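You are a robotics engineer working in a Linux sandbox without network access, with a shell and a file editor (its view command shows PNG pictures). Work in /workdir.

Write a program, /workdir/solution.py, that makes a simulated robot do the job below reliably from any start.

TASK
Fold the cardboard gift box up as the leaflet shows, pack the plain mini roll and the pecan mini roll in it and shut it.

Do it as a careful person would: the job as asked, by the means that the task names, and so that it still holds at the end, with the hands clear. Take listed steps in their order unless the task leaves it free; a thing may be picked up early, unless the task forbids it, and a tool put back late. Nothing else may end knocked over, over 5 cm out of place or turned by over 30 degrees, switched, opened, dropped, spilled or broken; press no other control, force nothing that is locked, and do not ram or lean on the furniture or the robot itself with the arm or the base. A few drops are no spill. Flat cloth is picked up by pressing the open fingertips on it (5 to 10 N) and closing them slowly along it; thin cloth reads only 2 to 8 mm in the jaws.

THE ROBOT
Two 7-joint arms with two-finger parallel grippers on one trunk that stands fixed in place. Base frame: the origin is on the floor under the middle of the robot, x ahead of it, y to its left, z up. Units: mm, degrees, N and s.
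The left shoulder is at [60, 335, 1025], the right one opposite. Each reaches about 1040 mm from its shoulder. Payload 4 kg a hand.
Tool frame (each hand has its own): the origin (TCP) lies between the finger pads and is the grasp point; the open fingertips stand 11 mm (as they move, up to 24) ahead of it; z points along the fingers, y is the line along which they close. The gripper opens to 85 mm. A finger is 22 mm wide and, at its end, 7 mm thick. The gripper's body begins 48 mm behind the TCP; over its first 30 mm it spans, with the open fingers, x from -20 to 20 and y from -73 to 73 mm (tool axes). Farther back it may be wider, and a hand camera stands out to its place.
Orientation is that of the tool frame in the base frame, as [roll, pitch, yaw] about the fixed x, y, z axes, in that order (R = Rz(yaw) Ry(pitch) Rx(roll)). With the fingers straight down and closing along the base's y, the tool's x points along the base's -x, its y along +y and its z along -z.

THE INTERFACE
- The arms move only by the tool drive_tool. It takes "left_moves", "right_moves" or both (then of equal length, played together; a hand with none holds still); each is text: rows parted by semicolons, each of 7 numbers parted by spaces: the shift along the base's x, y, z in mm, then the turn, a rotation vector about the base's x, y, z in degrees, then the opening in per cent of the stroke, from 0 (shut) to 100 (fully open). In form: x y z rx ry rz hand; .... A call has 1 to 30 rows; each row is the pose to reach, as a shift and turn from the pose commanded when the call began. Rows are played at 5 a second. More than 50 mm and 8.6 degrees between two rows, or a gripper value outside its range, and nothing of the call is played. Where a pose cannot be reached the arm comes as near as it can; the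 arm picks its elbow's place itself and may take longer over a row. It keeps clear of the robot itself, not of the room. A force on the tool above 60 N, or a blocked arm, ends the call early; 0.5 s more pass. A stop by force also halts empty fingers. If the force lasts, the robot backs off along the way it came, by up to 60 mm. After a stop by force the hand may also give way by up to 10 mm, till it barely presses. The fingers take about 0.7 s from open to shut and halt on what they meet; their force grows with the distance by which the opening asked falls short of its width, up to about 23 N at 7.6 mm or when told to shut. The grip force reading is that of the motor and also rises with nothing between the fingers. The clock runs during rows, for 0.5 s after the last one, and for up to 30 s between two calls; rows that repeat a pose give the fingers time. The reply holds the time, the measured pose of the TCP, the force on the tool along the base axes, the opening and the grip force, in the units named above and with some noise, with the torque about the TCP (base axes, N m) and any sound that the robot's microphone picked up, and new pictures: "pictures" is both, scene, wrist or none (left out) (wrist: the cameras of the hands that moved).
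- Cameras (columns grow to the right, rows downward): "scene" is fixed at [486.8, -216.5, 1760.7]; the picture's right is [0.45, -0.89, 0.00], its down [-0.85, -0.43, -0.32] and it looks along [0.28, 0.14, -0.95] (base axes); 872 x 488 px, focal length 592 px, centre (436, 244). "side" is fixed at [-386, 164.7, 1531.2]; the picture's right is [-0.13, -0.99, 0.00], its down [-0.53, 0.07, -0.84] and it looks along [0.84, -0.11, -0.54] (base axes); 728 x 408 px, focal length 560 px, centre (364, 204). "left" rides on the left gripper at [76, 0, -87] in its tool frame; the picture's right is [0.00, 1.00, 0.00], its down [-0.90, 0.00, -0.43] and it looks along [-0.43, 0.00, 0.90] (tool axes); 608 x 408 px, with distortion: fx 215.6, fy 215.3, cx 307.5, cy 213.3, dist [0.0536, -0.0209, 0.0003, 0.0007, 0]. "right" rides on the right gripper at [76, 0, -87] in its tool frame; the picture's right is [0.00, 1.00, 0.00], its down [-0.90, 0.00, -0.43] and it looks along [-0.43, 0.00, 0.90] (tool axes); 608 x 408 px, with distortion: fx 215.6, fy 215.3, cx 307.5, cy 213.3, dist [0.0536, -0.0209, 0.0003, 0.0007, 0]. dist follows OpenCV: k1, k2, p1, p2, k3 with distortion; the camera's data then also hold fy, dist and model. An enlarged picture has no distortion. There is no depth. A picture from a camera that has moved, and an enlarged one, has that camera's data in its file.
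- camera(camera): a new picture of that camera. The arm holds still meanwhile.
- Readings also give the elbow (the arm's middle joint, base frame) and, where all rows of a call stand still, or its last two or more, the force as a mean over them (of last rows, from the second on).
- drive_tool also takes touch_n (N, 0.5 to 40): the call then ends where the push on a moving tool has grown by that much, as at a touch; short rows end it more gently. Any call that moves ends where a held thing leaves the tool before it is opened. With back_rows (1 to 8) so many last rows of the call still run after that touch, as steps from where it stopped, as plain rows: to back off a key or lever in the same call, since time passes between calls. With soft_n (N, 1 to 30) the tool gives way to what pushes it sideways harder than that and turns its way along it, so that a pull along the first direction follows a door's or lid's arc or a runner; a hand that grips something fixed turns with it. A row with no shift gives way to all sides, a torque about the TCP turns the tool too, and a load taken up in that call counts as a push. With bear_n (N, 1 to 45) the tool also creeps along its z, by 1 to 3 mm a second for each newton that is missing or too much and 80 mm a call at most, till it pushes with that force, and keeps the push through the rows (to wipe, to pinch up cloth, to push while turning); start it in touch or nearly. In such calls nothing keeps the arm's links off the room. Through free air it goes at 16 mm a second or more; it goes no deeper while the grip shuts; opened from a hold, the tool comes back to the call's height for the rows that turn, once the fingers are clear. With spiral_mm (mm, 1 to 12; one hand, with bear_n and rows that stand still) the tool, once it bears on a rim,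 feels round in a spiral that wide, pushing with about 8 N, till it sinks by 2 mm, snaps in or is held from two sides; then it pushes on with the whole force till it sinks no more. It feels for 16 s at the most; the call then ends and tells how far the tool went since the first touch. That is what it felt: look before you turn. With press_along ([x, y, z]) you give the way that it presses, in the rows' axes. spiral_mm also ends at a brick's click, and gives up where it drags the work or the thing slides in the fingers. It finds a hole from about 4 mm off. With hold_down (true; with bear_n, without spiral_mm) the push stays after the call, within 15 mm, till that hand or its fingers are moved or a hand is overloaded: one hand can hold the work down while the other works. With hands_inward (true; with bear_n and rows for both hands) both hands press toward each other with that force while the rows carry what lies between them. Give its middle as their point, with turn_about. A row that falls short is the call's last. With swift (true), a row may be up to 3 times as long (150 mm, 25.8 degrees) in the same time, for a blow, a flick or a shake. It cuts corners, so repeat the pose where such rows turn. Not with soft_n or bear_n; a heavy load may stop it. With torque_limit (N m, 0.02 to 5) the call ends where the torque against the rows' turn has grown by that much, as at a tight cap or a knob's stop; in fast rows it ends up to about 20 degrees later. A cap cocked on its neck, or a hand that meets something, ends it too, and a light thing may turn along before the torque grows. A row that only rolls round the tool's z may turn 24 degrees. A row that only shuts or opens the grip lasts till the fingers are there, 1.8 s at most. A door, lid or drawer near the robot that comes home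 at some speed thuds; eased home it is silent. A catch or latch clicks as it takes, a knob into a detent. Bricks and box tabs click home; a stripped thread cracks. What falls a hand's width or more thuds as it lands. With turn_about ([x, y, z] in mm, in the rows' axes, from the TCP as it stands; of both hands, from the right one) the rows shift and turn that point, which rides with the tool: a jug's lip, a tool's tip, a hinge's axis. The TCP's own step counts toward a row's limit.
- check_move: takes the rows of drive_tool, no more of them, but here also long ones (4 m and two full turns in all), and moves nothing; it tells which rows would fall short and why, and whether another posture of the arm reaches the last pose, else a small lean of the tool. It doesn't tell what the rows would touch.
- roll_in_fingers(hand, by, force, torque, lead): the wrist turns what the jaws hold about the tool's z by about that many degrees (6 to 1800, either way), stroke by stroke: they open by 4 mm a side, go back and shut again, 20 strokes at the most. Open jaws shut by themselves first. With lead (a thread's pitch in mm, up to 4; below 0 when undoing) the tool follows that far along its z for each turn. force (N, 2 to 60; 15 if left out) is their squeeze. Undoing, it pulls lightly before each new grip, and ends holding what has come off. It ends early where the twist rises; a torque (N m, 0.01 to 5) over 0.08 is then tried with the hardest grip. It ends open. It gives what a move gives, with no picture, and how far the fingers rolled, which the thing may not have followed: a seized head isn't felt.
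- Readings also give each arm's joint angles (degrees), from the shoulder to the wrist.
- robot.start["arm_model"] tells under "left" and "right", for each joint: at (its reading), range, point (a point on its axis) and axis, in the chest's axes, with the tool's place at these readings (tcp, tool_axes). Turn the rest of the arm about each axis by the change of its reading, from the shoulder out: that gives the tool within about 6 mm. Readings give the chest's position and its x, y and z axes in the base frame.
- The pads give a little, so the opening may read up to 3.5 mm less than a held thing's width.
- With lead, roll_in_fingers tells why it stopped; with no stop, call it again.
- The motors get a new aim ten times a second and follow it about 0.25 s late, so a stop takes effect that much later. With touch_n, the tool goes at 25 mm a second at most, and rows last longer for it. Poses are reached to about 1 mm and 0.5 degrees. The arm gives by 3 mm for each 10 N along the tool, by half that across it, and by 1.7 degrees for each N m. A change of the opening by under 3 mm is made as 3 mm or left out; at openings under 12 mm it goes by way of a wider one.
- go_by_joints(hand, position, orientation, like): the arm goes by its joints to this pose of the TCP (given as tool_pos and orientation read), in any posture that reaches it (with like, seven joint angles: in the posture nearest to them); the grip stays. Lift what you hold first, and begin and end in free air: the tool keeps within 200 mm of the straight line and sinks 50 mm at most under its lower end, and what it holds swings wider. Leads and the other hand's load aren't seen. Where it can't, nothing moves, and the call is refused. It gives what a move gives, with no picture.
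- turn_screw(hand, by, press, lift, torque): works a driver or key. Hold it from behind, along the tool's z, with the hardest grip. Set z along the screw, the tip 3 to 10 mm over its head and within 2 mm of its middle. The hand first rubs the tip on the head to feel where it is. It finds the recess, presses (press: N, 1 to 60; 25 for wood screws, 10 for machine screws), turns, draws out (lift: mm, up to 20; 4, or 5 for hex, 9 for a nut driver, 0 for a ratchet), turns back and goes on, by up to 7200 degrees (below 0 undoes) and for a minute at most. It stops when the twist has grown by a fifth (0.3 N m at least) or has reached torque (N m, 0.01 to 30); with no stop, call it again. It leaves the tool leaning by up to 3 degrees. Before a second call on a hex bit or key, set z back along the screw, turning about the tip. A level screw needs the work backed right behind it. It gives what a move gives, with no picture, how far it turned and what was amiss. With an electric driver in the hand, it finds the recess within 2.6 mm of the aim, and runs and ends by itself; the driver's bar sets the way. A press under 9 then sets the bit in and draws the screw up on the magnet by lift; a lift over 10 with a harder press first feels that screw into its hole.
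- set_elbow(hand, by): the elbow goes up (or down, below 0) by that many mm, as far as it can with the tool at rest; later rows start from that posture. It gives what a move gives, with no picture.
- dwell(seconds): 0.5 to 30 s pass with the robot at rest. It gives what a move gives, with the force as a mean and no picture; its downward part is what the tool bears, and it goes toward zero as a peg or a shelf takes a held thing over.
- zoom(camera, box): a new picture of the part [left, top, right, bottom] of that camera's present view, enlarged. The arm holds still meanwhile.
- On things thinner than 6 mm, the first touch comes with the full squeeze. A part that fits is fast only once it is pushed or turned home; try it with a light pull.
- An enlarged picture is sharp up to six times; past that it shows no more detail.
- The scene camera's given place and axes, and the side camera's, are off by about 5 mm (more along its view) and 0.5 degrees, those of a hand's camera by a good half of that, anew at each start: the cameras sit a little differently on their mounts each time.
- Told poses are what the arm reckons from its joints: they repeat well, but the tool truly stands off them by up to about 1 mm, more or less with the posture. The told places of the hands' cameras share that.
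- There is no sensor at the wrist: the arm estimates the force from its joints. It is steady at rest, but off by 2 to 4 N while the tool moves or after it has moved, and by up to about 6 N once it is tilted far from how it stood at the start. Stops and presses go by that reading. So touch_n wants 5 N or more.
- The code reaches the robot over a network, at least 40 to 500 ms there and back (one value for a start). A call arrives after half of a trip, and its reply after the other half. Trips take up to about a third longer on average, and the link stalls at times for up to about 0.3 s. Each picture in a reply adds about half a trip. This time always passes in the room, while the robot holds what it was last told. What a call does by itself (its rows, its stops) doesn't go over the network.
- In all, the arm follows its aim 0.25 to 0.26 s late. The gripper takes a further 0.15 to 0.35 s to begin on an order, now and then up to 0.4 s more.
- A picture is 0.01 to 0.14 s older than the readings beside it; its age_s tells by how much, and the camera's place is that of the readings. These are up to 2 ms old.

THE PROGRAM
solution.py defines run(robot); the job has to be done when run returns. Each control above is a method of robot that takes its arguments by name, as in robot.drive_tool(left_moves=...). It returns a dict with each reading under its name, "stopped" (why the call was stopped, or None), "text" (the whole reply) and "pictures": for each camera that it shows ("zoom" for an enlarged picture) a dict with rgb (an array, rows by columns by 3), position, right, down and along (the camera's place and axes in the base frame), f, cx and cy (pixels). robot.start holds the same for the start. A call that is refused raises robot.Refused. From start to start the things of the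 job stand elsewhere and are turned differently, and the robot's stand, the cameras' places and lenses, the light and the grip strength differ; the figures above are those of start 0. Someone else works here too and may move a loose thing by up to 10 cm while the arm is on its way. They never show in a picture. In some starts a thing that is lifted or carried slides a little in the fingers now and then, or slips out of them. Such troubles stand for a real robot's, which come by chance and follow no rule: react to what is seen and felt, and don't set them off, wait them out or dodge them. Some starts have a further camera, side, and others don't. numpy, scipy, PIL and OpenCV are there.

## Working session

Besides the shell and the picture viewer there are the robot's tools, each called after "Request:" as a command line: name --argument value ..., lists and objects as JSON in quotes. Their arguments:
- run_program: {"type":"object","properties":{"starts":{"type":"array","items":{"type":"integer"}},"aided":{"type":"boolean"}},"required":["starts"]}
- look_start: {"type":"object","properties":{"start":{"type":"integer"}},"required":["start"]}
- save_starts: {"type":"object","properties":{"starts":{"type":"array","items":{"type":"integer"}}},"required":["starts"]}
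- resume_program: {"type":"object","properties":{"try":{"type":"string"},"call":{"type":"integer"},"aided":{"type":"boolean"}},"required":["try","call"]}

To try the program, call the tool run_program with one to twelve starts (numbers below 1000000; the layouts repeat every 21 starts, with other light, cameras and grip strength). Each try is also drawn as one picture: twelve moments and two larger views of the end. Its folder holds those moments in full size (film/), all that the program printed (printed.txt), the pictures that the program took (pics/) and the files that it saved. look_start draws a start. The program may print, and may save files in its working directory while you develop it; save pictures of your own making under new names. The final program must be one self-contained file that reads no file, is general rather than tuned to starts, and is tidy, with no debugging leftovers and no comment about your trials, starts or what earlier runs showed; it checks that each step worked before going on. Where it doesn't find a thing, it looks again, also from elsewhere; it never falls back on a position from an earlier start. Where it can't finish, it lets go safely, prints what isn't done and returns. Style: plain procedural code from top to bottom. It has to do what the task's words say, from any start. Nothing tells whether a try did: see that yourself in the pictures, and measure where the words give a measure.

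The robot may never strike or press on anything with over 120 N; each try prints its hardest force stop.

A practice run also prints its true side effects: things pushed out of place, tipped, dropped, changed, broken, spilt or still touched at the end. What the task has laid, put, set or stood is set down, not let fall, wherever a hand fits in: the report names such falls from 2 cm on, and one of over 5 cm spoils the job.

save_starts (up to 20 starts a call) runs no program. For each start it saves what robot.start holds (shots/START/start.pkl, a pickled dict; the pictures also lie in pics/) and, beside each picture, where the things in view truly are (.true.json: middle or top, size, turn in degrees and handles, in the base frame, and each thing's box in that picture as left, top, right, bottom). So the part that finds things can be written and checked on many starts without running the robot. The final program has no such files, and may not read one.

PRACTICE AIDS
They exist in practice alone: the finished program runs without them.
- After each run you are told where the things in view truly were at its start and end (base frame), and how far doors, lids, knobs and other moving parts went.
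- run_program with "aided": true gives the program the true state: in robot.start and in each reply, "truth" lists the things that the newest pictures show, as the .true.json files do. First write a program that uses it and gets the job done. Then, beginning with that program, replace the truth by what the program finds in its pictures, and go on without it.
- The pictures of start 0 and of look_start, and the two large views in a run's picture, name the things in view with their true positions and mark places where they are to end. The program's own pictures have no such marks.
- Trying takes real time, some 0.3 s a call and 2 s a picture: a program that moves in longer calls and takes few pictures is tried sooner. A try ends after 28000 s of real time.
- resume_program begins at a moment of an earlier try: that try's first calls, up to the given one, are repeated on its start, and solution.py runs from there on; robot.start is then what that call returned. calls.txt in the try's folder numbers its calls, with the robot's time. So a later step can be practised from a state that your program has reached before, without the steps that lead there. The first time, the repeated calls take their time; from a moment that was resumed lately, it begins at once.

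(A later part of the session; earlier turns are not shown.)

```bash
cd /workdir && cp old/final_097.py solution.py && cat lib/a_0doc.py lib/a_base.py lib/b_box.py
```

```text
"""Fold the gift box as its leaflet shows, pack the two mini rolls in it and shut it.

The blank is modelled as panels on creases. After each step the model is fitted to fresh pictures, and the first step
that the carton still needs is taken next. Before a step the carton is slid to where both arms can do it.
Units are millimetres, degrees and newtons.
"""
import itertools
import re
from collections import Counter
from contextlib import suppress

import cv2
import numpy as np
from scipy.optimize import least_squares
from scipy.spatial import cKDTree
from scipy.spatial.transform import Rotation

HANDS = ("left", "right")
OTHER = {"left": "right", "right": "left"}
X, Y, Z = np.eye(3)
TABLE = 740.0

# What is known of the robot and the room while the job runs.
state = {}


class Trouble(Exception):
    """A step cannot be carried out."""


# ---------------------------------------------------------------- poses (4 x 4 matrices)

def unit(vector):
    vector = np.asarray(vector, float)
    return vector / np.linalg.norm(vector)


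def shift(x=0.0, y=0.0, z=0.0):
    pose = np.eye(4)
    pose[:3, 3] = x, y, z
    return pose


def turn(axis, degrees, about=(0, 0, 0)):
    pose = np.eye(4)
    pose[:3, :3] = cv2.Rodrigues(unit(axis) * np.radians(degrees))[0]
    pose[:3, 3] = about - pose[:3, :3] @ about
    return pose


def aim(point, along, across):
    """The pose at a point whose z runs along one direction and whose y runs across."""
    along = unit(along)
    across = unit(across - along * np.dot(across, along))
    pose = shift(*point)
    pose[:3, :3] = np.column_stack([np.cross(across, along), across, along])
    return pose


def carry(pose, points):
    """Points taken along by a pose, or by each of several."""
    origin = pose[..., :3, 3] if pose.ndim == 2 else pose[..., None, :3, 3]
    return np.asarray(points, float) @ np.swapaxes(pose[..., :3, :3], -1, -2) + origin


def flat_pose(x, y, yaw):
    """The pose, or poses, of something that lies on the table."""
    x, y, yaw = np.broadcast_arrays(x, y, np.radians(yaw))
    pose = np.tile(shift(z=TABLE), (*x.shape, 1, 1))
    pose[..., 0, 0], pose[..., 0, 1], pose[..., 0, 3] = np.cos(yaw), -np.sin(yaw), x
    pose[..., 1, 0], pose[..., 1, 1], pose[..., 1, 3] = np.sin(yaw), np.cos(yaw), y
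    return pose


def yaw_of(pose):
    return np.degrees(np.arctan2(pose[..., 1, 0], pose[..., 0, 0]))


def place_of(pose):
    return np.array([*pose[:2, 3], yaw_of(pose)])


def wrapped(degrees):
    return (degrees + 180) % 360 - 180


def turn_between(first, second):
    """The rotation vector, in degrees, that takes one pose to another."""
    return np.degrees(Rotation.from_matrix(second[:3, :3] @ first[:3, :3].T).as_rotvec())


def between(first, second, step=45.0, swing=8.0):
    """Poses on the straight way from one pose to another, without the first."""
    way, spin = second[:3, 3] - first[:3, 3], turn_between(first, second)
    count = int(max(1, np.ceil(np.linalg.norm(way) / step), np.ceil(np.linalg.norm(spin) / swing)))
    parts = np.arange(1, count + 1)[:, None] / count
    poses = np.tile(first, (count, 1, 1))
    poses[:, :3, 3] += parts * way
    poses[:, :3, :3] = Rotation.from_rotvec(parts * np.radians(spin)).as_matrix() @ first[:3, :3]
    return list(poses)


# ---------------------------------------------------------------- the arms

UPPER_ARM, FOREARM, WRIST_TO_TCP = 420.8, 314.4, 309.5
SHOULDER = {"left": np.array([60.0, 335, 1025]), "right": np.array([60.0, -335, 1025])}
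REACH = 724.0
STROKE = 85.0
PAD = 22.0
HALF_TURN = turn(Z, 180)
IMPOSSIBLE = 10.0

# Balls (x, y, z, radius in the tool frame) that cover a hand; the first six ride with the fingers.
HAND_BALLS = np.array([
    [0, 4, 8, 13], [0, -4, 8, 13], [0, 9, -20, 17], [0, -9, -20, 17], [0, 40, -56, 24], [0, -40, -56, 24],
    [0, 0, -62, 28], [0, 0, -98, 44], [0, 0, -138, 46], [0, 0, -180, 48], [0, 0, -225, 48],
    [0, 0, -270, 50], [0, 0, -310, 56], [79, 0, -97, 30], [45, 0, -118, 24], [63, 24, -152, 38],
    [63, -24, -152, 38], [-50, 0, -102, 24]], float)
BALL_TRAVEL = np.array([.5, -.5, .5, -.5, .17, -.17] + [0] * 12)
RADII = np.concatenate([HAND_BALLS[:, 3], [70] * 4, [85], [75] * 5])


def tip(opening):
    """How far the fingertips stand ahead of the TCP."""
    return float(np.interp(opening, [0, 20, 40, 60, 70, 85], [24.3, 23.9, 22.0, 18.3, 15.8, 11.0]))


def resting(hand, swing=12, radius=276):
    """A pose with the fingers down, swung outward about the shoulder and so far from it."""
    return shift(*SHOULDER[hand]) @ turn(Z * SHOULDER[hand][1], swing) @ aim((radius, 0, 35), -Z, -Y)


def posture(hand, poses):
    """With the elbow up: wrist, elbow, the wrist's distance, and the elbow's and wrist's angles."""
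    wrist = poses[..., :3, 3] - WRIST_TO_TCP * poses[..., :3, 2]
    way = wrist - SHOULDER[hand]
    distance = np.linalg.norm(way, axis=-1, keepdims=True)
    way = way / distance
    span = np.clip(distance, 150, UPPER_ARM + FOREARM - 1)
    ahead = (UPPER_ARM ** 2 - FOREARM ** 2 + span ** 2) / (2 * span)
    side = np.cross(Z, way)
    side /= np.linalg.norm(side, axis=-1, keepdims=True)
    upper = ahead * way + np.sqrt(UPPER_ARM ** 2 - ahead ** 2) * np.cross(way, side)
    lower = (span * way - upper) / FOREARM
    local = np.stack([np.cross(side, lower), side, lower], -2) @ poses[..., :3, :3]
    angles = np.degrees([np.arccos(np.clip((upper * lower).sum(-1) / UPPER_ARM, -1, 1)),
                         np.arctan2(local[..., 1, 2], local[..., 0, 2]),
                         np.arccos(np.clip(local[..., 2, 2], -1, 1)),
                         np.arctan2(-local[..., 2, 1], local[..., 2, 0])])
    return wrist, SHOULDER[hand] + upper, distance[..., 0], angles


def balls(hand, poses, opening=0.0, elbow=None):
    """For each pose, the centres of the balls that cover the whole arm."""
    wrist, raised = posture(hand, poses)[:2]
    wrist, elbow = wrist[..., None, :], (raised if elbow is None else elbow)[..., None, :]
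    parts = np.arange(1, 6)[:, None] / 5
    return np.concatenate([carry(poses, HAND_BALLS[:, :3] + np.multiply.outer(opening, np.outer(BALL_TRAVEL, Y))),
                           wrist + parts * (elbow - wrist), elbow + parts * (SHOULDER[hand] - elbow)], -2)


def arm_gap(first, second):
    """The least room between each of the first balls' runs (last axes: pose, ball) and all the second."""
    radii = np.resize(RADII[:second.shape[-2]], second.size // 3)
    second = second.reshape(-1, 3)
    squares = (first ** 2).sum(-1)[..., None] + (second ** 2).sum(1) - 2 * first @ second.T
    return ((np.sqrt(np.maximum(squares, 0)) - radii).min(-1) - RADII[:first.shape[-2]]).min((-1, -2))


def block_gap(centres, block, radii=RADII):
    """The least room between each run of balls and a block, given as its pose and its two corners."""
    pose, low, high = block
    local = (centres - pose[:3, 3]) @ pose[:3, :3]
    outside = np.maximum(np.maximum(low - local, local - high), 0)
    return (np.linalg.norm(outside, axis=-1) - radii).min((-1, -2))


def shortfall(spare):
    """The cost of a margin: nothing from 1 up, 10 and more once it is used up."""
    return np.where(spare >= 0, 3 * np.maximum(1 - spare, 0) ** 2, IMPOSSIBLE - spare)


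def joint_strain(hand, runs, reach=REACH):
    """How near to its limits an arm comes in each run of poses."""
    distance, (elbow, twist, bend, roll) = posture(hand, runs)[2:]
    twist, roll = (abs(np.unwrap(angle, period=360)).max(-1) for angle in (twist, roll))
    return sum(map(shortfall, [(reach - distance.max(-1)) / 25, (140 - elbow.max(-1)) / 15, (150 - twist) / 30,
                               (116 - bend.max(-1)) / 12, (bend.min(-1) - 12) / 15, (174 - roll) / 20]))


def strain(hand, runs, opening=0.0, blocks=None, reach=REACH):
    """How badly an arm manages each run of poses in the room: below 1 with ease, from 10 on not at all."""
    runs = np.asarray(runs)
    centres = balls(hand, runs, opening)
    gap = np.min([block_gap(centres, block) for block in blocks or state["blocks"].values()], 0)
    height = (centres[..., 4:, 2] - RADII[4:]).min((-1, -2)) - TABLE
    return joint_strain(hand, runs, reach) + shortfall((gap - 10) / 30) + shortfall(height / 8)


# ---------------------------------------------------------------- driving

def call(control, **arguments):
    reply = getattr(state["robot"], control)(**arguments)
    state["reply"].update(reply)
    state["clicks"] += sum(line.count("click") for line in reply["text"].splitlines() if line.startswith("heard"))
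    return reply


def measured(hand):
    pose = shift(*state["reply"][hand + "_tool_pos"])
    pose[:3, :3] = Rotation.from_euler("xyz", state["reply"][hand + "_orientation"], degrees=True).as_matrix()
    return pose


def given(hand):
    """How far a hand has given way to its load."""
    return (measured(hand) - state["aim"][hand])[:3, 3]


def force(hand):
    return np.array(state["reply"][hand + "_contact_force"])


def width(hand):
    return state["reply"][hand + "_grip_width"]


def move(hand, *poses, opening=None, step=45.0, swing=8.0, may_stop=False, **options):
    """Take a hand through poses, with one opening (mm) or one for each pose."""
    goals = list(zip(poses, np.broadcast_to(state["opening"][hand] if opening is None else opening, len(poses))))
    while goals:
        start, rows = state["aim"][hand], []
        for (last, _), (pose, gap) in zip([(start, None), *goals], goals):
            rows += [(part, gap) for part in between(last, pose, step, swing)]
        numbers = [(*(pose - start)[:3, 3], *turn_between(start, pose), gap / STROKE * 100) for pose, gap in rows[:30]]
        text = ";".join(" ".join("%.2f" % n for n in row) for row in numbers)
        reply = call("drive_tool", pictures="none", **{hand + "_moves": text}, **options)
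        stopped, short = reply["stopped"], "out of reach" in reply["text"]
        state["aim"][hand], state["opening"][hand] = rows[:30][-1]
        if stopped or short or "bear_n" in options:
            state["aim"][hand] = measured(hand)
        if stopped and state["holder"] == OTHER[hand]:
            press_again(OTHER[hand])
        brushed = re.match(r"stopped in row (\d+).*left the tool", stopped or "")
        if short or stopped and not (brushed or may_stop):
            raise Trouble("a move ended early: %s" % (stopped or "out of reach"))
        if stopped and may_stop:
            return
        goals = rows[int(brushed[1]):] or rows[-1:] if brushed else rows[30:]


def press_again(hand):
    """A stop takes the load off both hands: put it back on the one that was holding the work."""
    wanted, state["aim"][hand] = state["aim"][hand], measured(hand)
    if np.linalg.norm((wanted - state["aim"][hand])[:3, 3]) > 3:
        move(hand, wanted, step=5)


def grip(hand, opening):
    """Open or shut the fingers where the hand stands."""
    move(hand, *[state["aim"][hand]] * 3, opening=opening)


def nudge(hand, way, **options):
    move(hand, shift(*way) @ state["aim"][hand], **options)


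def swing_over(hand, first, second):
    """Poses from one to another, rolled the way round that the wrist allows."""
    axis = np.cross(first[:3, 2], second[:3, 2]) + 1e-9 * X
    tilt = np.degrees(np.arccos(np.clip(first[:3, 2] @ second[:3, 2], -1, 1)))
    roll = yaw_of(np.linalg.inv(turn(axis, tilt) @ first) @ second)
    _, twist, bend, spin = posture(hand, np.array([first, second]))[3]
    change = spin[1] - spin[0] + (twist[1] - twist[0]) * np.cos(np.radians(bend.mean()))
    roll += 360 * np.round((change - roll) / 360)
    way = second[:3, 3] - first[:3, 3]
    count = int(max(1, np.ceil(np.linalg.norm(way) / 42), np.ceil(np.hypot(tilt, roll) / 7.8)))
    poses = [turn(axis, tilt * k / count) @ first @ turn(Z, roll * k / count) for k in range(1, count + 1)]
    for k, pose in enumerate(poses, 1):
        pose[:3, 3] = first[:3, 3] + way * k / count
    return poses


def route(hand, goal, opening):
    """The best way through free air to a pose, and its cost."""
    start = state["aim"][hand]
    other = balls(OTHER[hand], state["aim"][OTHER[hand]], state["opening"][OTHER[hand]])
    blocks = obstacles()
    ends = balls(hand, np.array([start, goal]), opening)
    room = min(25.0, arm_gap(ends, other) / 2 - 3)
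    floor = strain(hand, [[start], [goal]], opening, blocks).max()
    toward_shoulder = unit((SHOULDER[hand] - (start + goal)[:3, 3] / 2) * [1, 1, 0])
    sideways = np.cross(Z, toward_shoulder)
    best = (np.inf, None)
    for rise, back, aside in itertools.product((0, 70, 160, 260), (0, 100, 200), (0, 120, -120)):
        detour = rise * Z + back * toward_shoulder + aside * sideways
        if np.linalg.norm(detour) / 200 > best[0]:
            continue
        stops = [start, shift(*detour) @ start, shift(*detour) @ goal, goal] if detour.any() else [start, goal]
        poses = [pose for leg in zip(stops, stops[1:]) for pose in swing_over(hand, *leg)]
        cost = np.linalg.norm(detour) / 200 + max(0, strain(hand, poses, opening, blocks) - floor)
        cost += shortfall((arm_gap(balls(hand, np.array(poses), opening), other) - room) / 50)
        if hand in state["loads"]:
            load = carry(np.array(poses) @ state["loads"][hand], ROLL_CORE)
            cost += shortfall((min(block_gap(load, block, 21) for block in blocks) - 4) / 12)
        best = min(best, (cost, poses), key=lambda entry: entry[0])
    return best


def travel(hand, goal, opening=None):
    """Go through free air to a pose, and keep the elbow up."""
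    opening = state["opening"][hand] if opening is None else opening
    for _ in range(3):
        raise_elbow(hand)
        state["aim"][hand] = measured(hand)
        if abs(state["aim"][hand] - goal).max() < 1 and np.linalg.norm(turn_between(state["aim"][hand], goal)) < 1:
            return grip(hand, opening)
        cost, poses = route(hand, goal, max(opening, state["opening"][hand]))
        if cost >= 3 and OTHER[hand] not in state["busy"]:
            state["busy"].add(hand)
            park(OTHER[hand])
            state["busy"].discard(hand)
            cost, poses = route(hand, goal, max(opening, state["opening"][hand]))
        if cost >= IMPOSSIBLE:
            break
        try:
            for first in range(0, len(poses), 10):
                move(hand, *poses[first:first + 10], opening=opening)
                raise_elbow(hand)
        except Trouble:
            if "at its end" in state["reply"]["text"]:
                unwind(hand)
            continue
        state["aim"][hand] = measured(hand)
        return
    raise Trouble("no free way for the %s hand" % hand)


def raise_elbow(hand):
    lack = posture(hand, measured(hand))[1][2] - state["reply"][hand + "_elbow"][2]
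    if lack > 8:
        call("set_elbow", hand=hand, by=float(lack))


def unwind(hand):
    """Free an arm whose joints have run to an end, by taking it to a plain posture before its shoulder."""
    with suppress(state["robot"].Refused):
        call("go_by_joints", hand=hand, position=resting(hand, 0, 340)[:3, 3].tolist(), orientation=[180, 0, 0],
             like=[0, 5, 0, 99, 0, 76, 0])


def park(hand):
    """Take a hand out of the way, and turn its wrist back there if it has flipped over."""
    if np.linalg.norm((state["aim"][hand] - state["rest"][hand])[:3, 3]) > 5:
        travel(hand, state["rest"][hand])
        if state["reply"][hand + "_joint angles"][5] < 0:
            unwind(hand)
            travel(hand, state["rest"][hand])


# ---------------------------------------------------------------- the carton
# The box frame lies on the table under the middle of the base: x runs along the back wall, y towards the lid.

CARD = 3.0


def mirrored(half):
    return half + [(-x, y) for x, y in reversed(half)]


# Each panel: the panel it hangs on, a point of its crease, the way it extends, and its outline in the flat blank.
PANELS = {
    "base": (None, None, None, mirrored([(84, -61.6), (84, 61.7)])),
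    "front wall": ("base", (0, -61.6), -Y, mirrored([(85.5, -61.6), (85.5, -110.6)])),
    "wall top": ("front wall", (0, -110.6), -Y, mirrored([(82, -110.6), (82, -117.2)])),
    "inner wall": ("wall top", (0, -117.2), -Y, mirrored([(82, -117.2), (78.5, -164.7)])),
    "back wall": ("base", (0, 61.7), Y, mirrored([(84.5, 61.7), (84.5, 110.6)])),
    "lid": ("back wall", (0, 110.6), Y, mirrored([(80, 110.6), (80, 223.8)])),
    "flap": ("lid", (0, 223.8), Y, mirrored([(75, 223.8), (63.5, 264.8)])),
}
SIDES = {"left": -1, "right": 1}
for _name, _s in SIDES.items():
    PANELS[_name + " side"] = ("base", (84 * _s, 0), X * _s, [
        (x * _s, y) for x, y in [(84, -58.2), (133.3, -58.2), (133.3, 58.2), (84, 58.2)]])
    PANELS[_name + " front ear"] = (_name + " side", (109 * _s, -58.2), -Y, [
        (x * _s, y) for x, y in [(87, -58.2), (87, -118.4), (121, -118.4), (131.5, -98), (131.5, -58.2)]])
    PANELS[_name + " back ear"] = (_name + " side", (109 * _s, 58.2), Y, [
        (x * _s, y) for x, y in [(87, 58.2), (87, 115.2), (121, 115.2), (131.5, 95.5), (131.5, 58.2)]])
    PANELS[_name + " wing"] = ("lid", (79.5 * _s, 170), X * _s, [
        (x * _s, y) for x, y in [(80, 118), (88, 119), (97.5, 124), (106, 135), (120.7, 159), (120.7, 201.5),
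                                 (80, 217.5)]])
LID = ["back wall", "lid", "flap", "left wing", "right wing"]
TRAY = [name for name in PANELS if name not in LID]
ROLLED_OVER = {"front wall": 90, "wall top": 86, "inner wall": 94}
MAST = {"mast": (np.eye(4), np.array([-100, -110, 0]), np.array([110, 110, 2000]))}


def fold(name):
    """How far a panel is known to be bent at its crease."""
    return state["folds"].get(name, 0)


def locked(folds):
    """Whether the front wall is rolled over the ears and holds the tray together."""
    return folds.get("front wall", 0) > 80 and folds.get("wall top", 0) > 60


def panel_pose(name, folds):
    """What takes a panel's points from the flat blank to their place in the box frame."""
    parent, crease, way, _ = PANELS[name]
    if parent is None:
        return np.eye(4)
    return panel_pose(parent, folds) @ turn(np.cross(way, Z), folds.get(name, 0), np.array([*crease, CARD / 2]))


def outline(name, folds, height=CARD / 2):
    return carry(panel_pose(name, folds), [(x, y, height) for x, y in PANELS[name][3]])


def carton_blocks():
    """Two blocks that hold the carton as it is folded now: one round the tray and one round the lid."""
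    parts = [np.concatenate([outline(name, state["folds"]) for name in names]) for names in (TRAY, LID)]
    return [(state["box"], corners.min(0) - [0, 0, 50], corners.max(0)) for corners in parts]


def carton_top():
    return max(high[2] for _, _, high in carton_blocks())


def obstacles(*besides):
    """Blocks round all that stands in the room, besides some things."""
    blocks = [block for name, block in state["blocks"].items() if name not in besides]
    return blocks + (carton_blocks() if "box" in state and "carton" not in besides else [])
```

```bash
cd /workdir && cat lib/c_room.py
```

```text
# ---------------------------------------------------------------- pictures

def project(view, points):
    """Pixels and depths of points in a view."""
    local = (points - view["position"]) @ view["axes"].T
    depth = np.maximum(local[..., 2:], 1)
    return view["f"] * local[..., :2] / depth + view["centre"], depth[..., 0]


def hull(view, points):
    """The convex outline of points in a view."""
    return cv2.convexHull(np.clip(project(view, points)[0], -4000, 4000).astype(np.float32))[:, 0]


def sample(image, pixels):
    """An image's values at pixels given in rows and columns; 0 outside it."""
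    if pixels.size == 0:
        return np.zeros(pixels.shape[:-1])
    return cv2.remap(image, np.clip(pixels, -9, 9999).astype(np.float32), None, cv2.INTER_LINEAR)


def painted(shape, *polygons):
    mask = np.zeros(shape[:2], np.uint8)
    for polygon in polygons:
        cv2.fillPoly(mask, [np.rint(np.asarray(polygon) * 16).astype(np.int32)], 1, shift=4)
    return mask


def covered(weights, *polygons):
    """The sum of an image's values inside polygons."""
    mask = painted(weights.shape, *polygons)
    return cv2.mean(weights, mask)[0] * cv2.countNonZero(mask)


def corrected(view, error):
    """A view with its camera shifted (mm) and turned (degrees) along its own axes."""
    return {**view, "position": view["position"] + error[:3] @ view["axes"],
            "axes": cv2.Rodrigues(np.radians(error[3:]))[0] @ view["axes"]}


def hidden_by(hand, view):
    """The part of a view that an arm may hide."""
    mask = np.zeros(view["rgb"].shape[:2], np.uint8)
    centres = balls(hand, measured(hand), width(hand), np.array(state["reply"][hand + "_elbow"]))
    for pixel, depth, radius in zip(*project(view, centres[:7 if hand == view["camera"] else None]), RADII * 1.25 + 2):
        stretch = np.hypot(1, np.linalg.norm(pixel - view["centre"]) / view["f"])
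        if depth > radius and stretch < 3:
            cv2.circle(mask, tuple(pixel.astype(int).tolist()), int(view["f"] * radius / depth * stretch), 1, -1)
    if hand == view["camera"]:
        light, grey = view["rgb"].max(2), view["rgb"][..., 1] < 1.5 * view["rgb"][..., 2] + 3
        fingers = opened(grey & (light < 0.55 * np.percentile(light, 70)), 3)
        mask &= cv2.dilate(fingers.astype(np.uint8), np.ones((11, 11)))
    if hand in state["loads"]:
        mask |= painted(mask.shape, hull(view, carry(measured(hand) @ state["loads"][hand], SKIN * 1.3)))
    return mask


def as_view(picture, camera):
    """A picture without distortion, with its colours taken against the table's and the robot masked out."""
    rgb, f, centre = picture["rgb"], picture["f"], np.array([picture["cx"], picture["cy"]])
    clear = np.ones(rgb.shape[:2], np.float32)
    if "dist" in picture:
        lens = np.array([[f, 0, centre[0]], [0, picture["fy"], centre[1]], [0, 0, 1]])
        plain = np.array([[f, 0, centre[0]], [0, f, centre[1]], [0, 0, 1]])
        rgb, clear = (cv2.undistort(image, lens, np.array(picture["dist"]), None, plain) for image in (rgb, clear))
    view = {"camera": camera, "f": f, "centre": centre, "position": np.array(picture["position"]),
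            "axes": np.array([picture["right"], picture["down"], picture["along"]]),
            "rgb": cv2.GaussianBlur(rgb.astype(np.float32), (0, 0), 0.8)}
    view = corrected(view, state["lenses"].get(camera, np.zeros(6)))
    view["clear"] = clear * (1 - hidden_by("left", view)) * (1 - hidden_by("right", view))
    red, green, blue = view["rgb"].transpose(2, 0, 1) + 5
    tones = np.dstack([(blue - red) / (blue + red), np.log(red / green), np.log(blue / green)])
    table = tones[(tones[..., 0] > 0.02) & (blue > 45) & (view["clear"] > 0.99)]
    if len(table) > 4000 or camera not in state["whites"]:
        state["whites"][camera] = np.median(table, 0) if len(table) > 500 else np.float32([0.12, -0.14, 0.1])
    tones -= state["whites"][camera]
    return {**view, "blue": tones[..., 0].copy(), "tint": tones[..., 1:]}


def look(camera):
    return as_view(call("camera", camera=camera)["pictures"][camera], camera)


def refine(score, start, steps, rounds=4):
    """Climb to the best score by ever finer steps."""
    best = (score(start), np.array(start, float))
    moves = np.array(list(itertools.product((0, -1, 1), repeat=len(start))))
    for scale in 0.5 ** np.arange(rounds):
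        for _ in range(20):
            step = max(((score(place), place) for place in best[1] + moves[1:] * steps * scale), key=lambda s: s[0])
            if step[0] <= best[0]:
                break
            best = step
    return best


# ---------------------------------------------------------------- the room
# Maps of the table's plane have a row for each x and a column for each y.

CELL = 5.0
MAP_CORNER = np.array([0.0, -1200.0])
MAP = np.dstack([*np.mgrid[0:1600:CELL, -1200:1000:CELL], np.full((320, 440), TABLE)])
NO_LANE = np.full(MAP.shape[:2], np.inf)
LEAFLET = np.array([(x, y, z) for y in (-210, 210) for x, z in ((-97, 0), (0, 265), (97, 0))], float)
ROLL = np.array([125.0, 42.0, 38.0])
ROLL_CORE = np.array([(x, 0, 0) for x in (-42, 0, 42)], float)


def cells(points):
    """Columns and rows of points on a map."""
    return ((points[..., :2] - MAP_CORNER) / CELL)[..., ::-1]


def look_up(name, points):
    """The values of one of the room's maps under points."""
    columns, rows = np.moveaxis(np.rint(cells(points)).astype(int), -1, 0)
    return state[name][np.clip(rows, 0, MAP.shape[0] - 1), np.clip(columns, 0, MAP.shape[1] - 1)]


def distance_to(mask):
    return CELL * np.minimum(cv2.distanceTransform((mask == 0).astype(np.uint8), cv2.DIST_L2, 5), sum(mask.shape))


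def opened(mask, size):
    return cv2.morphologyEx(mask.astype(np.uint8), cv2.MORPH_OPEN, np.ones((size, size), np.uint8)) > 0


def from_above(view):
    """Where a view shows the table's plane, and how blue it is there."""
    pixels = project(view, MAP)[0]
    steep = view["position"][2] - TABLE > 0.42 * np.linalg.norm(MAP - view["position"], axis=2)
    return (sample(view["clear"], pixels) > 0.99) & steep, sample(view["blue"], pixels)


def onto_table(view, rays):
    """Where rays from a camera meet the table's plane."""
    drop = np.maximum(-rays[..., 2:], 0.05 * np.linalg.norm(rays, axis=-1, keepdims=True))
    return view["position"] + rays * (view["position"][2] - TABLE) / drop


def shadow(view, corners):
    """The part of the map that something with these corners hides from a view."""
    return cv2.convexHull(cells(onto_table(view, corners - view["position"])).astype(np.float32))[:, 0]


def find_blank(bare, card):
    """The flat blank's pose, and how well its shape fits there (1 at best)."""
    best, size = (-np.inf, None), 121
    for yaw in range(0, 360, 4):
        shape = painted((size, size), *[carry(turn(Z, yaw), outline(name, {}))[:, 1::-1] / CELL + size // 2
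                                        for name in PANELS]).astype(np.float32)
        rim = cv2.dilate(shape, np.ones((7, 7))) - shape
        score = (cv2.filter2D(card - 3 * bare, -1, shape, borderType=cv2.BORDER_CONSTANT)
                 + cv2.filter2D(bare - card, -1, 2 * rim, borderType=cv2.BORDER_CONSTANT)) / (shape + 2 * rim).sum()
        cell = np.unravel_index(score.argmax(), score.shape)
        best = max(best, (score[cell], flat_pose(*MAP[cell][:2], yaw)), key=lambda fit: fit[0])
    return best


def find_leaflet(views, bares, pales):
    """The place (x, y, yaw) of the standing leaflet whose outline best covers the pale part of each view."""
    weights = [pale - 2.0 * bare for bare, pale in zip(bares, pales)]

    def score(place):
        corners = carry(flat_pose(*place), LEAFLET)
        return sum(covered(weight, shadow(view, corners)) for view, weight in zip(views, weights))

    if "leaflet" in state:
        value, place = refine(score, state["leaflet"], (16, 16, 4), 2)
        return place if value > score(state["leaflet"]) + 150 else state["leaflet"]
    always = opened(sum(pales) * (sum(bares) == 0), 9)
    if not always.any():
        return None
    middle = MAP[np.unravel_index(distance_to(~always).argmax(), always.shape)][:2]
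    starts = [(*(middle + (x, y)), yaw) for x in (-100, 0, 100) for y in (-100, 0, 100) for yaw in range(0, 180, 15)]
    fits = [refine(score, start, (32, 32, 8)) for start in sorted(starts, key=score)[-3:]]
    return max(fits, key=lambda fit: fit[0])[1]


def map_things(views):
    """Note what stands on the table besides the carton, as far as some views show it."""
    panels = [carry(state["box"], outline(name, state["folds"])) for name in PANELS]
    seens, bares, pales = [], [], []
    for view in views:
        seen, blue = from_above(view)
        carton = painted(MAP.shape, *[shadow(view, corners) for corners in panels])
        bares.append(opened(seen & (blue > -0.06), 3) & (state["inside"] > 0))
        seens.append(seen & (distance_to(carton) >= 18) | bares[-1])
        pales.append(1.0 * (seens[-1] & (abs(blue + 0.22) < 0.12) & (state["inside"] > 15)))
    place = find_leaflet(views, bares, pales)
    if place is None:
        return False
    state["leaflet"], leaflet = place, flat_pose(*place)
    for half, top in ((97, 66), (73, 132), (49, 198), (25, 265)):
        state["blocks"]["leaflet", top] = (leaflet, np.array([-half, -210, 0]), np.array([half, 210, top]))
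    under = painted(MAP.shape, *[cells(corners) for corners in panels if corners[:, 2].max() < TABLE + 10])
    state["taken"] = np.where(np.any(seens, 0), ~np.any(bares, 0), state["taken"] & (distance_to(under) >= 18))
    state["free"] = distance_to(opened(state["taken"] & (state["inside"] > 15), 4) | (MAP[..., 0] < 120)
                                | painted(MAP.shape, cells(carry(leaflet, LEAFLET[[0, 2, 5, 3]]))))
    return True


def map_room(views):
    """Find the table, the walls, the blank and the leaflet."""
    seens, blues = zip(*map(from_above, views))
    bare = np.any([opened(seen & (blue > -0.06), 3) for seen, blue in zip(seens, blues)], 0)
    _, labels, stats, _ = cv2.connectedComponentsWithStats(cv2.dilate(bare.astype(np.uint8), np.ones((5, 5))))
    bare &= stats[labels, cv2.CC_STAT_AREA] > 800
    card = np.any([seen & (abs(blue + 0.28) < 0.075) for seen, blue in zip(seens, blues)], 0) & ~bare
    fit, box = find_blank(bare.astype(np.float32), card.astype(np.float32))
    if fit < 0.5:
        return False
    rim = cv2.convexHull(MAP[bare][:, :2].astype(np.float32))[:, 0]
    table = painted(MAP.shape, cells(rim)) > 0
    state.update(box=box, inside=distance_to(~table) - distance_to(table), taken=table, blocks=dict(MAST))
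    state.pop("leaflet", None)
    corners = np.c_[cv2.boxPoints(cv2.minAreaRect(rim)), [TABLE] * 4]
    for k, (first, second) in enumerate(zip(corners, np.roll(corners, 1, 0))):
        outward = unit(first + second - 2 * corners.mean(0))
        if all(outward @ (first - shoulder) > 120 for shoulder in SHOULDER.values()):
            state["blocks"]["wall", k] = (aim(first, outward, Z), np.array([-3000, -3000, 0]), np.full(3, 3000))
    return map_things(views)


def choose_rest(hand):
    """The resting pose that keeps off the walls and hides least of the table round the carton from the scene camera."""
    eye = np.array(state["robot"].start["pictures"]["scene"]["position"])
    rays = MAP[(state["inside"] > 0) & (np.linalg.norm(MAP - state["box"][:3, 3], axis=2) < 500)][::7] - eye
    rays /= np.linalg.norm(rays, axis=1, keepdims=True)
    options = []
    for swing, radius in itertools.product(range(10, 101, 15), (276, 380)):
        centres = balls(hand, resting(hand, swing, radius))
        hidden = (((centres - eye) ** 2).sum(1) - (rays @ (centres - eye).T) ** 2 < (1.3 * RADII) ** 2).any(1).mean()
        room = min(block_gap(centres[None], block) for block in obstacles())
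        options.append((10 * hidden + shortfall((room - 20) / 80) + abs(swing - 40) / 60 - radius / 100, swing, radius))
    return resting(hand, *min(options)[1:])
```

```bash
cd /workdir && cat lib/d_sight.py
```

```text
# ---------------------------------------------------------------- looking closely

# The line of sight, in the tool frame, about which a hand's camera sees most past the fingers.
SIGHT = aim((76, 0, -87), (-0.22, 0, 1), Y)


def look_at(point, distance, hands=HANDS, unlike=(), wide=None):
    """View a point with a hand's camera, held otherwise than for some earlier views and with its width one way."""
    options = []
    for hand, lean, spin in itertools.product(hands, (0, 15, 30, 45), range(0, 360, 30)):
        pose = (shift(*point) @ turn(np.cross(Z, SHOULDER[hand] - point), lean) @ turn(Z, spin)
                @ aim((0, 0, distance), -Z, Y) @ np.linalg.inv(SIGHT))
        cost = strain(hand, [pose], STROKE, obstacles()) + lean / 25
        cost += np.linalg.norm((pose - state["aim"][hand])[:3, 3]) / 600
        cost += 0 if wide is None else 1.5 * (1 - abs(pose[:3, 1] @ wide))
        cost += sum(4 * max(0, 0.3 + view["axes"][0] @ pose[:3, 1]) for view in unlike)
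        options.append((cost, hand, pose))
    for _, hand, pose in sorted(options, key=lambda option: option[0])[:4]:
        try:
            travel(hand, pose, STROKE)
            return look(hand)
        except Trouble:
            continue
    raise Trouble("no camera gets a view of the work")


def hulls(view, box, folds):
    """The outline of each panel in a view."""
    return [hull(view, carry(box @ panel_pose(name, folds), [(x, y, z) for x, y in PANELS[name][3] for z in (0, CARD)]))
            for name in PANELS]


def not_table(view):
    """For each pixel: down to -1 where it shows the table, and up to 1 where it shows something else."""
    return (np.clip((-0.13 - view["blue"]) / 0.06, -1, 1) * (view["clear"] > 0.99)).astype(np.float32)


def floor_plan(view):
    """For each pixel: where its ray meets the table's plane, and whether that is on the table and past the leaflet."""
    rows, columns = np.indices(view["clear"].shape)
    spots = onto_table(view, np.dstack([*((np.dstack([columns, rows]) - view["centre"]) / view["f"]).transpose(2, 0, 1),
                                        np.ones(rows.shape)]) @ view["axes"])
    leaflet = painted(rows.shape, hull(view, carry(flat_pose(*state["leaflet"]), LEAFLET * 1.1)))
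    return spots, (look_up("inside", spots) > 12) & (leaflet == 0)


def evidence(view):
    """For each pixel: up to 1 where it shows card in front of open table, and down to -1 where it shows the table."""
    if "evidence" not in view:
        (spots, ground), card = floor_plan(view), not_table(view)
        telling = (view["blue"] > -0.45) & ground & (look_up("free", spots) > 12)
        view["evidence"] = np.where(card < 0, card, card * telling)
    return view["evidence"]


def grain(view):
    """About how many millimetres of the table a pixel spans."""
    return (view["position"][2] - TABLE) / view["f"]


def overlap(views, box, folds):
    """How much card less how much table, in square centimetres, the carton's silhouette covers in some views."""
    return sum(covered(evidence(view), *hulls(view, box, folds)) * (grain(view) / 10) ** 2 for view in views)


NEIGHBOURS = np.mgrid[-1:2, -1:2, -1:2].reshape(3, -1).T


def displaced(views, box):
    """Whether some views are explained clearly better by a carton that stands a little aside."""
    scores = [overlap(views, flat_pose(*place), state["folds"]) for place in place_of(box) + NEIGHBOURS * (12, 12, 4)]
    return max(scores) > overlap(views, box, state["folds"]) + 5


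def seek_carton(views):
    """The pose, some way round the last one, in which the carton's silhouette best covers the card in some views."""
    def score(place):
        return overlap(views, flat_pose(*place), state["folds"])

    starts = place_of(state["box"]) + np.mgrid[-120:121:40, -120:121:40, -40:41:20].reshape(3, -1).T
    return flat_pose(*max((refine(score, start, (16, 16, 6)) for start in sorted(starts, key=score)[-2:]),
                          key=lambda fit: fit[0])[1])


def merit(views, box, folds):
    """How well some views are explained by a carton, less how far its folds are from those expected."""
    return overlap(views, box, folds) - sum(abs(angle - fold(name)) for name, angle in folds.items()) / 40


def scan_folds(views, box):
    """The folds that best explain some views, trying each group of free panels at all angles."""
    groups = [("back wall", "lid"), ("flap",), ("left wing",), ("right wing",), ("front wall", "inner wall")]
    tray = [("wall top", "inner wall")] + [(name,) for name in TRAY if "side" in name or "ear" in name]
    folds = state["folds"]
    for group in groups + tray:
        if group in tray and locked(folds):
            break
        options = [{**folds, **dict(zip(group, angles))}
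                   for angles in itertools.product(range(0, 101, 10), repeat=len(group))]
        best = max(options, key=lambda option: merit(views, box, option))
        margin = 25 if "front wall" in group and locked(folds) else 1.5
        if merit(views, box, best) > merit(views, box, folds) + margin:
            folds = best
    # A front wall that has been rolled over stays upright only if its tabs hold it.
    held = folds.get("front wall", 0) > 80 and folds.get("wall top", 0) + folds.get("inner wall", 0) > 90
    return {**folds, **ROLLED_OVER} if held else folds


def beyond(polygon, pixels):
    """How far pixels lie outside a convex outline."""
    sides = np.roll(polygon, -1, 0) - polygon
    normals = sides[:, ::-1] * (1, -1) / (np.linalg.norm(sides, axis=1, keepdims=True) + 1e-9)
    return (pixels @ normals.T - (polygon * normals).sum(1)).max(1)


def edge_points(name):
    """Points along a panel's edges on both its faces, and the way each edge runs."""
    corners, points, runs = np.array(PANELS[name][3], float), [], []
    for first, second in zip(corners, np.roll(corners, 1, 0)):
        count = max(1, int(np.linalg.norm(second - first) / 5))
        for part, z in itertools.product((np.arange(count) + 0.5) / count, (0, CARD)):
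            points.append((*(first + part * (second - first)), z))
            runs.append((*unit(second - first), 0))
    return np.array(points), np.array(runs)


EDGES = {name: edge_points(name) for name in PANELS}
EDGE_OWNERS = np.concatenate([[k] * len(EDGES[name][0]) for k, name in enumerate(PANELS)])


def edges_at(box, folds, onward=0):
    return np.concatenate([carry(box @ panel_pose(name, folds), points + onward * runs)
                           for name, (points, runs) in EDGES.items()])


def silhouette(view, box, folds):
    """The edge points on the carton's silhouette in a view: their numbers, pixels and outward normals."""
    (pixels, depths), ahead = project(view, edges_at(box, folds)), project(view, edges_at(box, folds, 1))[0]
    outlines = hulls(view, box, folds)
    normals = (ahead - pixels)[:, ::-1] * (1, -1) / (np.linalg.norm(ahead - pixels, axis=1, keepdims=True) + 1e-9)
    middles = np.array([polygon.mean(0) for polygon in outlines])[EDGE_OWNERS]
    normals *= np.sign(((pixels - middles) * normals).sum(1, keepdims=True))
    clearance = np.min([beyond(polygon, pixels + gap * normals) - gap for polygon in outlines for gap in (1, 4)], 0)
    chosen = np.flatnonzero((clearance > -0.4) & (depths > 40) & (sample(view["clear"], pixels[None])[0] > 0.99))
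    return chosen, pixels[chosen], normals[chosen]


def match_edges(view, box, folds, reach):
    """The silhouette's points near which card meets table: their numbers, that pixel, and their normals."""
    chosen, pixels, normals = silhouette(view, box, folds)
    if not len(chosen):
        return chosen, pixels, normals
    offsets = np.arange(-reach - 3, reach + 3.1, 0.5)
    lines = pixels[:, None] + offsets[:, None] * normals[:, None]
    blue, clear = sample(view["blue"], lines), sample(view["clear"], lines) > 0.99
    level = np.clip(np.percentile(blue, 20), -0.45, -0.2) / 2
    table, card = (np.cumsum(clear & side, 1) for side in (blue > level, blue <= level))
    steps = (table[:, 12:] - table[:, 6:-6] == 6) & (card[:, 6:-6] - card[:, :-12] == 6)
    nearest = np.where(steps, abs(offsets[6:-6]), np.inf).argmin(1)
    found, good = pixels + (offsets[6:-6][nearest, None] + 0.25) * normals, steps.any(1)
    return chosen[good], found[good], normals[good]


def agreement(view, box, folds):
    """The share of the silhouette that a view bears out, of the part about which it tells anything."""
    _, pixels, normals = silhouette(view, box, folds)
    gap = max(3.5, 3 / grain(view))
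    inner, outer = sample(evidence(view), np.array([pixels - gap * normals, pixels + gap * normals]))
    right, wrong = (outer < -0.5) & (inner > 0), (inner < -0.5) | (outer > 0.5)
    return right.sum() / (right.sum() + wrong.sum() + 3)


def fit_carton(views, box, folds, doubts, slack=20, cameras=()):
    """Fit the carton's silhouette to views: its pose, the folds that are in doubt by so many degrees, and the
    errors of some cameras."""
    start = np.r_[place_of(box), [folds.get(name, 0) for name in doubts], [0] * 6 * len(cameras)]
    spread = np.r_[slack, slack, slack / 3, list(doubts.values()), [3, 3, 4, 0.35, 0.35, 0.35] * len(cameras)]

    def unpack(values):
        errors = dict(zip(cameras, values[3 + len(doubts):].reshape(-1, 6)))
        return (flat_pose(*values[:3]), {**folds, **dict(zip(doubts, values[3:]))},
                [corrected(view, errors[view["camera"]]) for view in views] if cameras else views, errors)

    def misses(values, matches):
        box, folds, views, _ = unpack(values)
        points = edges_at(box, folds)
        return np.concatenate([((project(view, points[chosen])[0] - found) * normals).sum(1)
                               for view, (chosen, found, normals) in zip(views, matches)])

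    values = start
    for reach in (14, 10, 7, 5, 4, 3):
        now = unpack(values)
        matches = [match_edges(view, *now[:2], reach) for view in now[2]]
        for _ in range(2):
            errors = misses(values, matches)
            slopes = np.column_stack([(misses(values + step, matches) - errors) * 100
                                      for step in np.eye(len(start)) / 100])
            weighted = slopes.T / (1 + (4 * errors / reach) ** 2) / 9
            values = values - np.linalg.solve(weighted @ slopes + np.diag(spread ** -2.0),
                                              weighted @ errors + (values - start) / spread ** 2)
    return unpack(values)


def doubts(folds, degrees):
    """How far each fold may be off; those of a locked tray, and those not yet made, hardly at all."""
    return {name: degrees if abs(folds.get(name, 0)) > 8 and not (locked(folds) and name in TRAY) else 1
            for name in PANELS if name != "base"}


def recognise(scene, close):
    """Work out from two views how the carton stands and is folded. Tells whether they bear that out."""
    views, boxes, fits = [scene, close], [state["box"]], []
    if displaced(views, state["box"]):
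        boxes += list(seek_carton(views) @ np.array([shift(y=y) for y in (0, -30, 30)]))
    for box in boxes:
        box = fit_carton([close], box, state["folds"], doubts(state["folds"], 4), slack=4)[0]
        folds = scan_folds(views, box)
        fits.append(fit_carton([close], box, folds, doubts(folds, 8))[:2])
    box, folds = max(fits, key=lambda fit: merit(views, *fit))
    sure = agreement(close, box, folds) > 0.8
    state.update(box=box, folds=folds if sure else state["folds"])
    return sure


# ---------------------------------------------------------------- finding the rolls
# A roll's frame lies at its middle, with x along it.

# Each roll's paper band: its tint and half its width.
BANDS = {"plain": ((0.25, -0.29), 16), "pecan": ((0.0, -0.62), 14)}
BOARD = 8.0
BOARD_TOP = np.array([(x, y, BOARD) for x in range(-160, 161, 40) for y in (-35, 35)])
SKIN_X, SKIN_ANGLE = (part.ravel() for part in np.meshgrid(np.arange(-61, 62, 2), np.radians(np.arange(0, 360, 10))))
SKIN_NORMALS = np.c_[0 * SKIN_X, np.cos(SKIN_ANGLE), np.sin(SKIN_ANGLE)]
SKIN = SKIN_NORMALS * ROLL / 2 + np.outer(SKIN_X, X)


def roll_marks(view, name):
    """For each pixel, from -1 to 1: how like a roll's band (with its white print) it is, and how like its cake.

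    The cake's pale underside, which has the colour of the board, counts a little.
    """
    if name not in view:
        like = {kind: np.clip((0.22 - np.linalg.norm(view["tint"] - tint, axis=2)) / 0.08, -1, 1)
                for kind, (tint, _) in BANDS.items()}
        band = np.maximum(like[name], np.minimum(like["plain"], 0))
        cake = np.interp(view["tint"] @ (1, -1), (0.6, 0.82, 1.2, 1.5), (-1, 0.3, 0.3, 1))
        view[name] = [(mark * (view["clear"] > 0.99)).astype(np.float32) for mark in (band, cake)]
    return view[name]


def roll_match(view, name, roll):
    """How well a roll's band and its cake, each 1 at best, are seen where a pose puts them."""
    points = carry(roll, SKIN)
    rays = view["position"] - points
    facing = np.maximum((SKIN_NORMALS @ roll[:3, :3].T * rays).sum(1) / np.linalg.norm(rays, axis=1), 0)
    pixels, banded = project(view, points)[0][None], abs(SKIN_X) < BANDS[name][1]
    return np.array([np.average(sample(mark, pixels)[0], weights=facing * part + 1e-9)
                     for mark, part in zip(roll_marks(view, name), (banded, ~banded))])


def fit_roll(view, name, roll, height):
    """The pose, near a given one and so high over the table, that best fits a roll in a view."""
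    def posed(place):
        return shift(z=height + ROLL[2] / 2) @ flat_pose(*place)

    return posed(refine(lambda place: roll_match(view, name, posed(place)).sum(), place_of(roll), (4, 4, 4))[1])


def band_offset(view, name, roll):
    """How far along itself a roll lies from a pose, by the edges of its band; 0 if they do not show."""
    places, offsets = np.arange(-42, 42.1, 0.5), np.arange(-16, 16.1, 0.5)
    top = carry(roll, [[(x, y, ROLL[2] / 2 - 1) for x in places] for y in (-8, 0, 8)])
    cake = np.clip((sample(view["tint"], project(view, top)[0]).mean(0) @ (1, -1) - 0.9) / 0.25, -1, 1)
    past_edge = abs(places - offsets[:, None]) - BANDS[name][1]
    contrast = (np.sign(past_edge) * (abs(past_edge) < 10)) @ cake / 40
    return offsets[contrast.argmax()] if contrast.max() > 1.3 else 0.0


def spot_roll(view, name):
    """The pose of a roll that a view shows anywhere on the table, or None."""
    pixels = project(view, MAP + ROLL[2] * Z)[0]
    band, cake = (cv2.blur(sample(mark, pixels), (3, 3)) for mark in roll_marks(view, name))
    spots = MAP[(band > 0) & (distance_to(cake > 0.2) < 30) & (state["inside"] > 0)][:1500]
    if not len(spots):
        return None
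    poses = np.concatenate([flat_pose(*spots[:, :2].T, yaw) for yaw in range(0, 180, 10)])
    middle, *ends = (sample(mark, cells(carry(poses, [(x, y, 0) for x in places for y in (-9, 0, 9)]))).mean(1)
                     for mark, places in ((band, (-6, 6)), (cake, (-50, -38, -26)), (cake, (26, 38, 50))))
    roll = fit_roll(view, name, poses[np.argmax(middle + np.min(ends, 0) + np.mean(ends, 0))], BOARD)
    beside = carry(roll, [(x, y, -ROLL[2] / 2) for x in range(-50, 51, 10) for y in (-27, 27)])
    if in_tray(roll):
        roll = fit_roll(view, name, roll, CARD)
    elif np.mean(sample(view["blue"], project(view, beside)[0][None]) < -0.2) < 0.75:
        roll = fit_roll(view, name, roll, 0)
    around = carry(roll, [(x, y, 0) for x in range(-75, 76, 25) for y in ((-12, 12) if abs(x) > 60 else (-32, 32))])
    alone = np.mean(sample(evidence(view), project(view, around)[0][None]) < -0.5) > 0.4
    return roll if (roll_match(view, name, roll) > (0.35, -0.1 if alone or in_tray(roll) else 0.3)).all() else None


def in_tray(roll):
    """Whether a roll lies with both its ends inside the carton's walls."""
    ends = carry(np.linalg.inv(state["box"]) @ roll, [(-ROLL[0] / 2, 0, 0), (ROLL[0] / 2, 0, 0)])
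    return bool((abs(ends[:, :2]) < (84, 50)).all())


def on_board(roll):
    return roll[2, 3] > TABLE + ROLL[2] / 2 + BOARD - 1


def note_roll(name, roll):
    """Remember where a roll lies: in the carton, or where the hands and the carton have to keep off it."""
    state["blocks"].pop(name, None)
    state["packed"].pop(name, None)
    if in_tray(roll):
        state["packed"][name] = np.linalg.inv(state["box"]) @ roll
    else:
        state["blocks"][name] = (roll, -ROLL / 2, ROLL / 2)
        corners = carry(roll, ROLL / 2 * [(-1, -1, 0), (-1, 1, 0), (1, 1, 0), (1, -1, 0)])
        state["free"] = np.minimum(state["free"], distance_to(painted(MAP.shape, cells(corners))))


def map_rolls(views):
    """Note each roll as the first of some views that shows it has it."""
    for name in BANDS:
        for view in views:
            roll = spot_roll(view, name)
            if roll is not None:
                note_roll(name, roll)
                break


# ---------------------------------------------------------------- keeping track

def table_views():
    """Views of the table, one after another: from the fixed cameras, and then from the hands."""
    let_go()
    for camera in sorted(set(state["robot"].start["pictures"]) - set(HANDS)):
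        yield look(camera)
    for x, y in itertools.product((500, 800), (-150, 200, -500)):
        with suppress(Trouble):
            yield look_at(np.array([x, y, TABLE]), 450)


def calibrate():
    """Learn from views of the flat blank how the cameras really sit. Tells whether the views agree."""
    views = []
    for hand in HANDS:
        own = []
        for distance in (340, 250, 180):
            with suppress(Trouble):
                own.append(look_at(carry(state["box"], (0, 45, 0)), distance, [hand], own))
        park(hand)
        views += own
    state["box"] = seek_carton(views)
    box, _, views, errors = fit_carton([*views, look("scene")], state["box"], {}, {}, cameras=(*HANDS, "scene"))
    if min(agreement(view, box, {}) for view in views) < 0.75:
        return False
    state.update(box=box, lenses=errors)
    return True


def survey():
    """Map the room, from more views each time that it does not come out, and set the cameras right."""
    if map_room([as_view(picture, camera) for camera, picture in state["robot"].start["pictures"].items()]):
        state["rest"] = {hand: choose_rest(hand) for hand in HANDS}
    for least in (1, 3, 6):
        views = []
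        for view in table_views():
            views.append(view)
            if len(views) >= least and map_room(views):
                map_rolls(views)
                if calibrate():
                    return
                break
    raise Trouble("the flat blank is not to be found")


def inspect():
    """With the hands off it, find out how the carton stands and is folded, and where the other things are."""
    closes = []
    for _ in range(4):
        let_go()
        scene = look("scene")
        box = seek_carton([scene]) if displaced([scene], state["box"]) else state["box"]
        rim = rim_points(state["folds"], 30)
        closes.append(look_at(carry(box, (rim.min(0) + rim.max(0)) / 2), 300, unlike=closes[-1:], wide=box[:3, 1]))
        if recognise(scene, closes[-1]):
            map_things([scene])
            map_rolls([closes[-1], scene] if locked(state["folds"]) else [scene])
            return
    raise Trouble("the carton is not to be recognised")


def glance(hand):
    """Correct the carton's pose by a hand's camera, and make sure that it has not been moved."""
    views = [look(hand), look("scene")]
    slack = 1 if hand in state["loads"] else 4
    box = fit_carton(views[:1], state["box"], state["folds"], doubts(state["folds"], 3), slack)[0]
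    if displaced(views, box):
        raise Trouble("the carton is not where it was")
    state["box"] = box


def find_roll(name):
    """Look for a roll from afar and then from close by."""
    for view in table_views():
        roll = spot_roll(view, name)
        if roll is not None:
            roll = spot_roll(look_at(roll[:3, 3], 230), name)
        if roll is not None:
            note_roll(name, roll)
            return roll
    raise Trouble("the %s roll is not to be found" % name)


def find_board(*guesses):
    """The pose of the serving board, near one of some guesses."""
    views = []
    for _ in range(3):
        view = look_at(np.mean(guesses, 0)[:3, 3], 320, unlike=views[-1:], wide=guesses[0][:3, 0])
        ground = floor_plan(view)[1] & (painted(view["clear"].shape, *hulls(view, state["box"], state["folds"])) == 0)
        weights = np.minimum(not_table(view), ground)

        def shape(place):
            return hull(view, carry(flat_pose(*place), BOARD_TOP))

        area, place = max((refine(lambda place: covered(weights, shape(place)), place_of(guess), (24, 24, 8), 5)
                           for guess in guesses), key=lambda fit: fit[0])
        if area > 0.7 * cv2.contourArea(shape(place)):
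            return flat_pose(*place)
        views.append(view)
    raise Trouble("the serving board is not to be found")


def check_roll(name, roll, hand):
    """A roll's pose as the hand over it sees it, if it has not been moved."""
    view = look(hand)
    seen = fit_roll(view, name, roll, roll[2, 3] - TABLE - ROLL[2] / 2)
    if (roll_match(view, name, seen) < (0.3, -0.1)).any() or np.linalg.norm(place_of(np.linalg.inv(roll) @ seen)) > 14:
        raise Trouble("the %s roll is not where it was" % name)
    return seen
```

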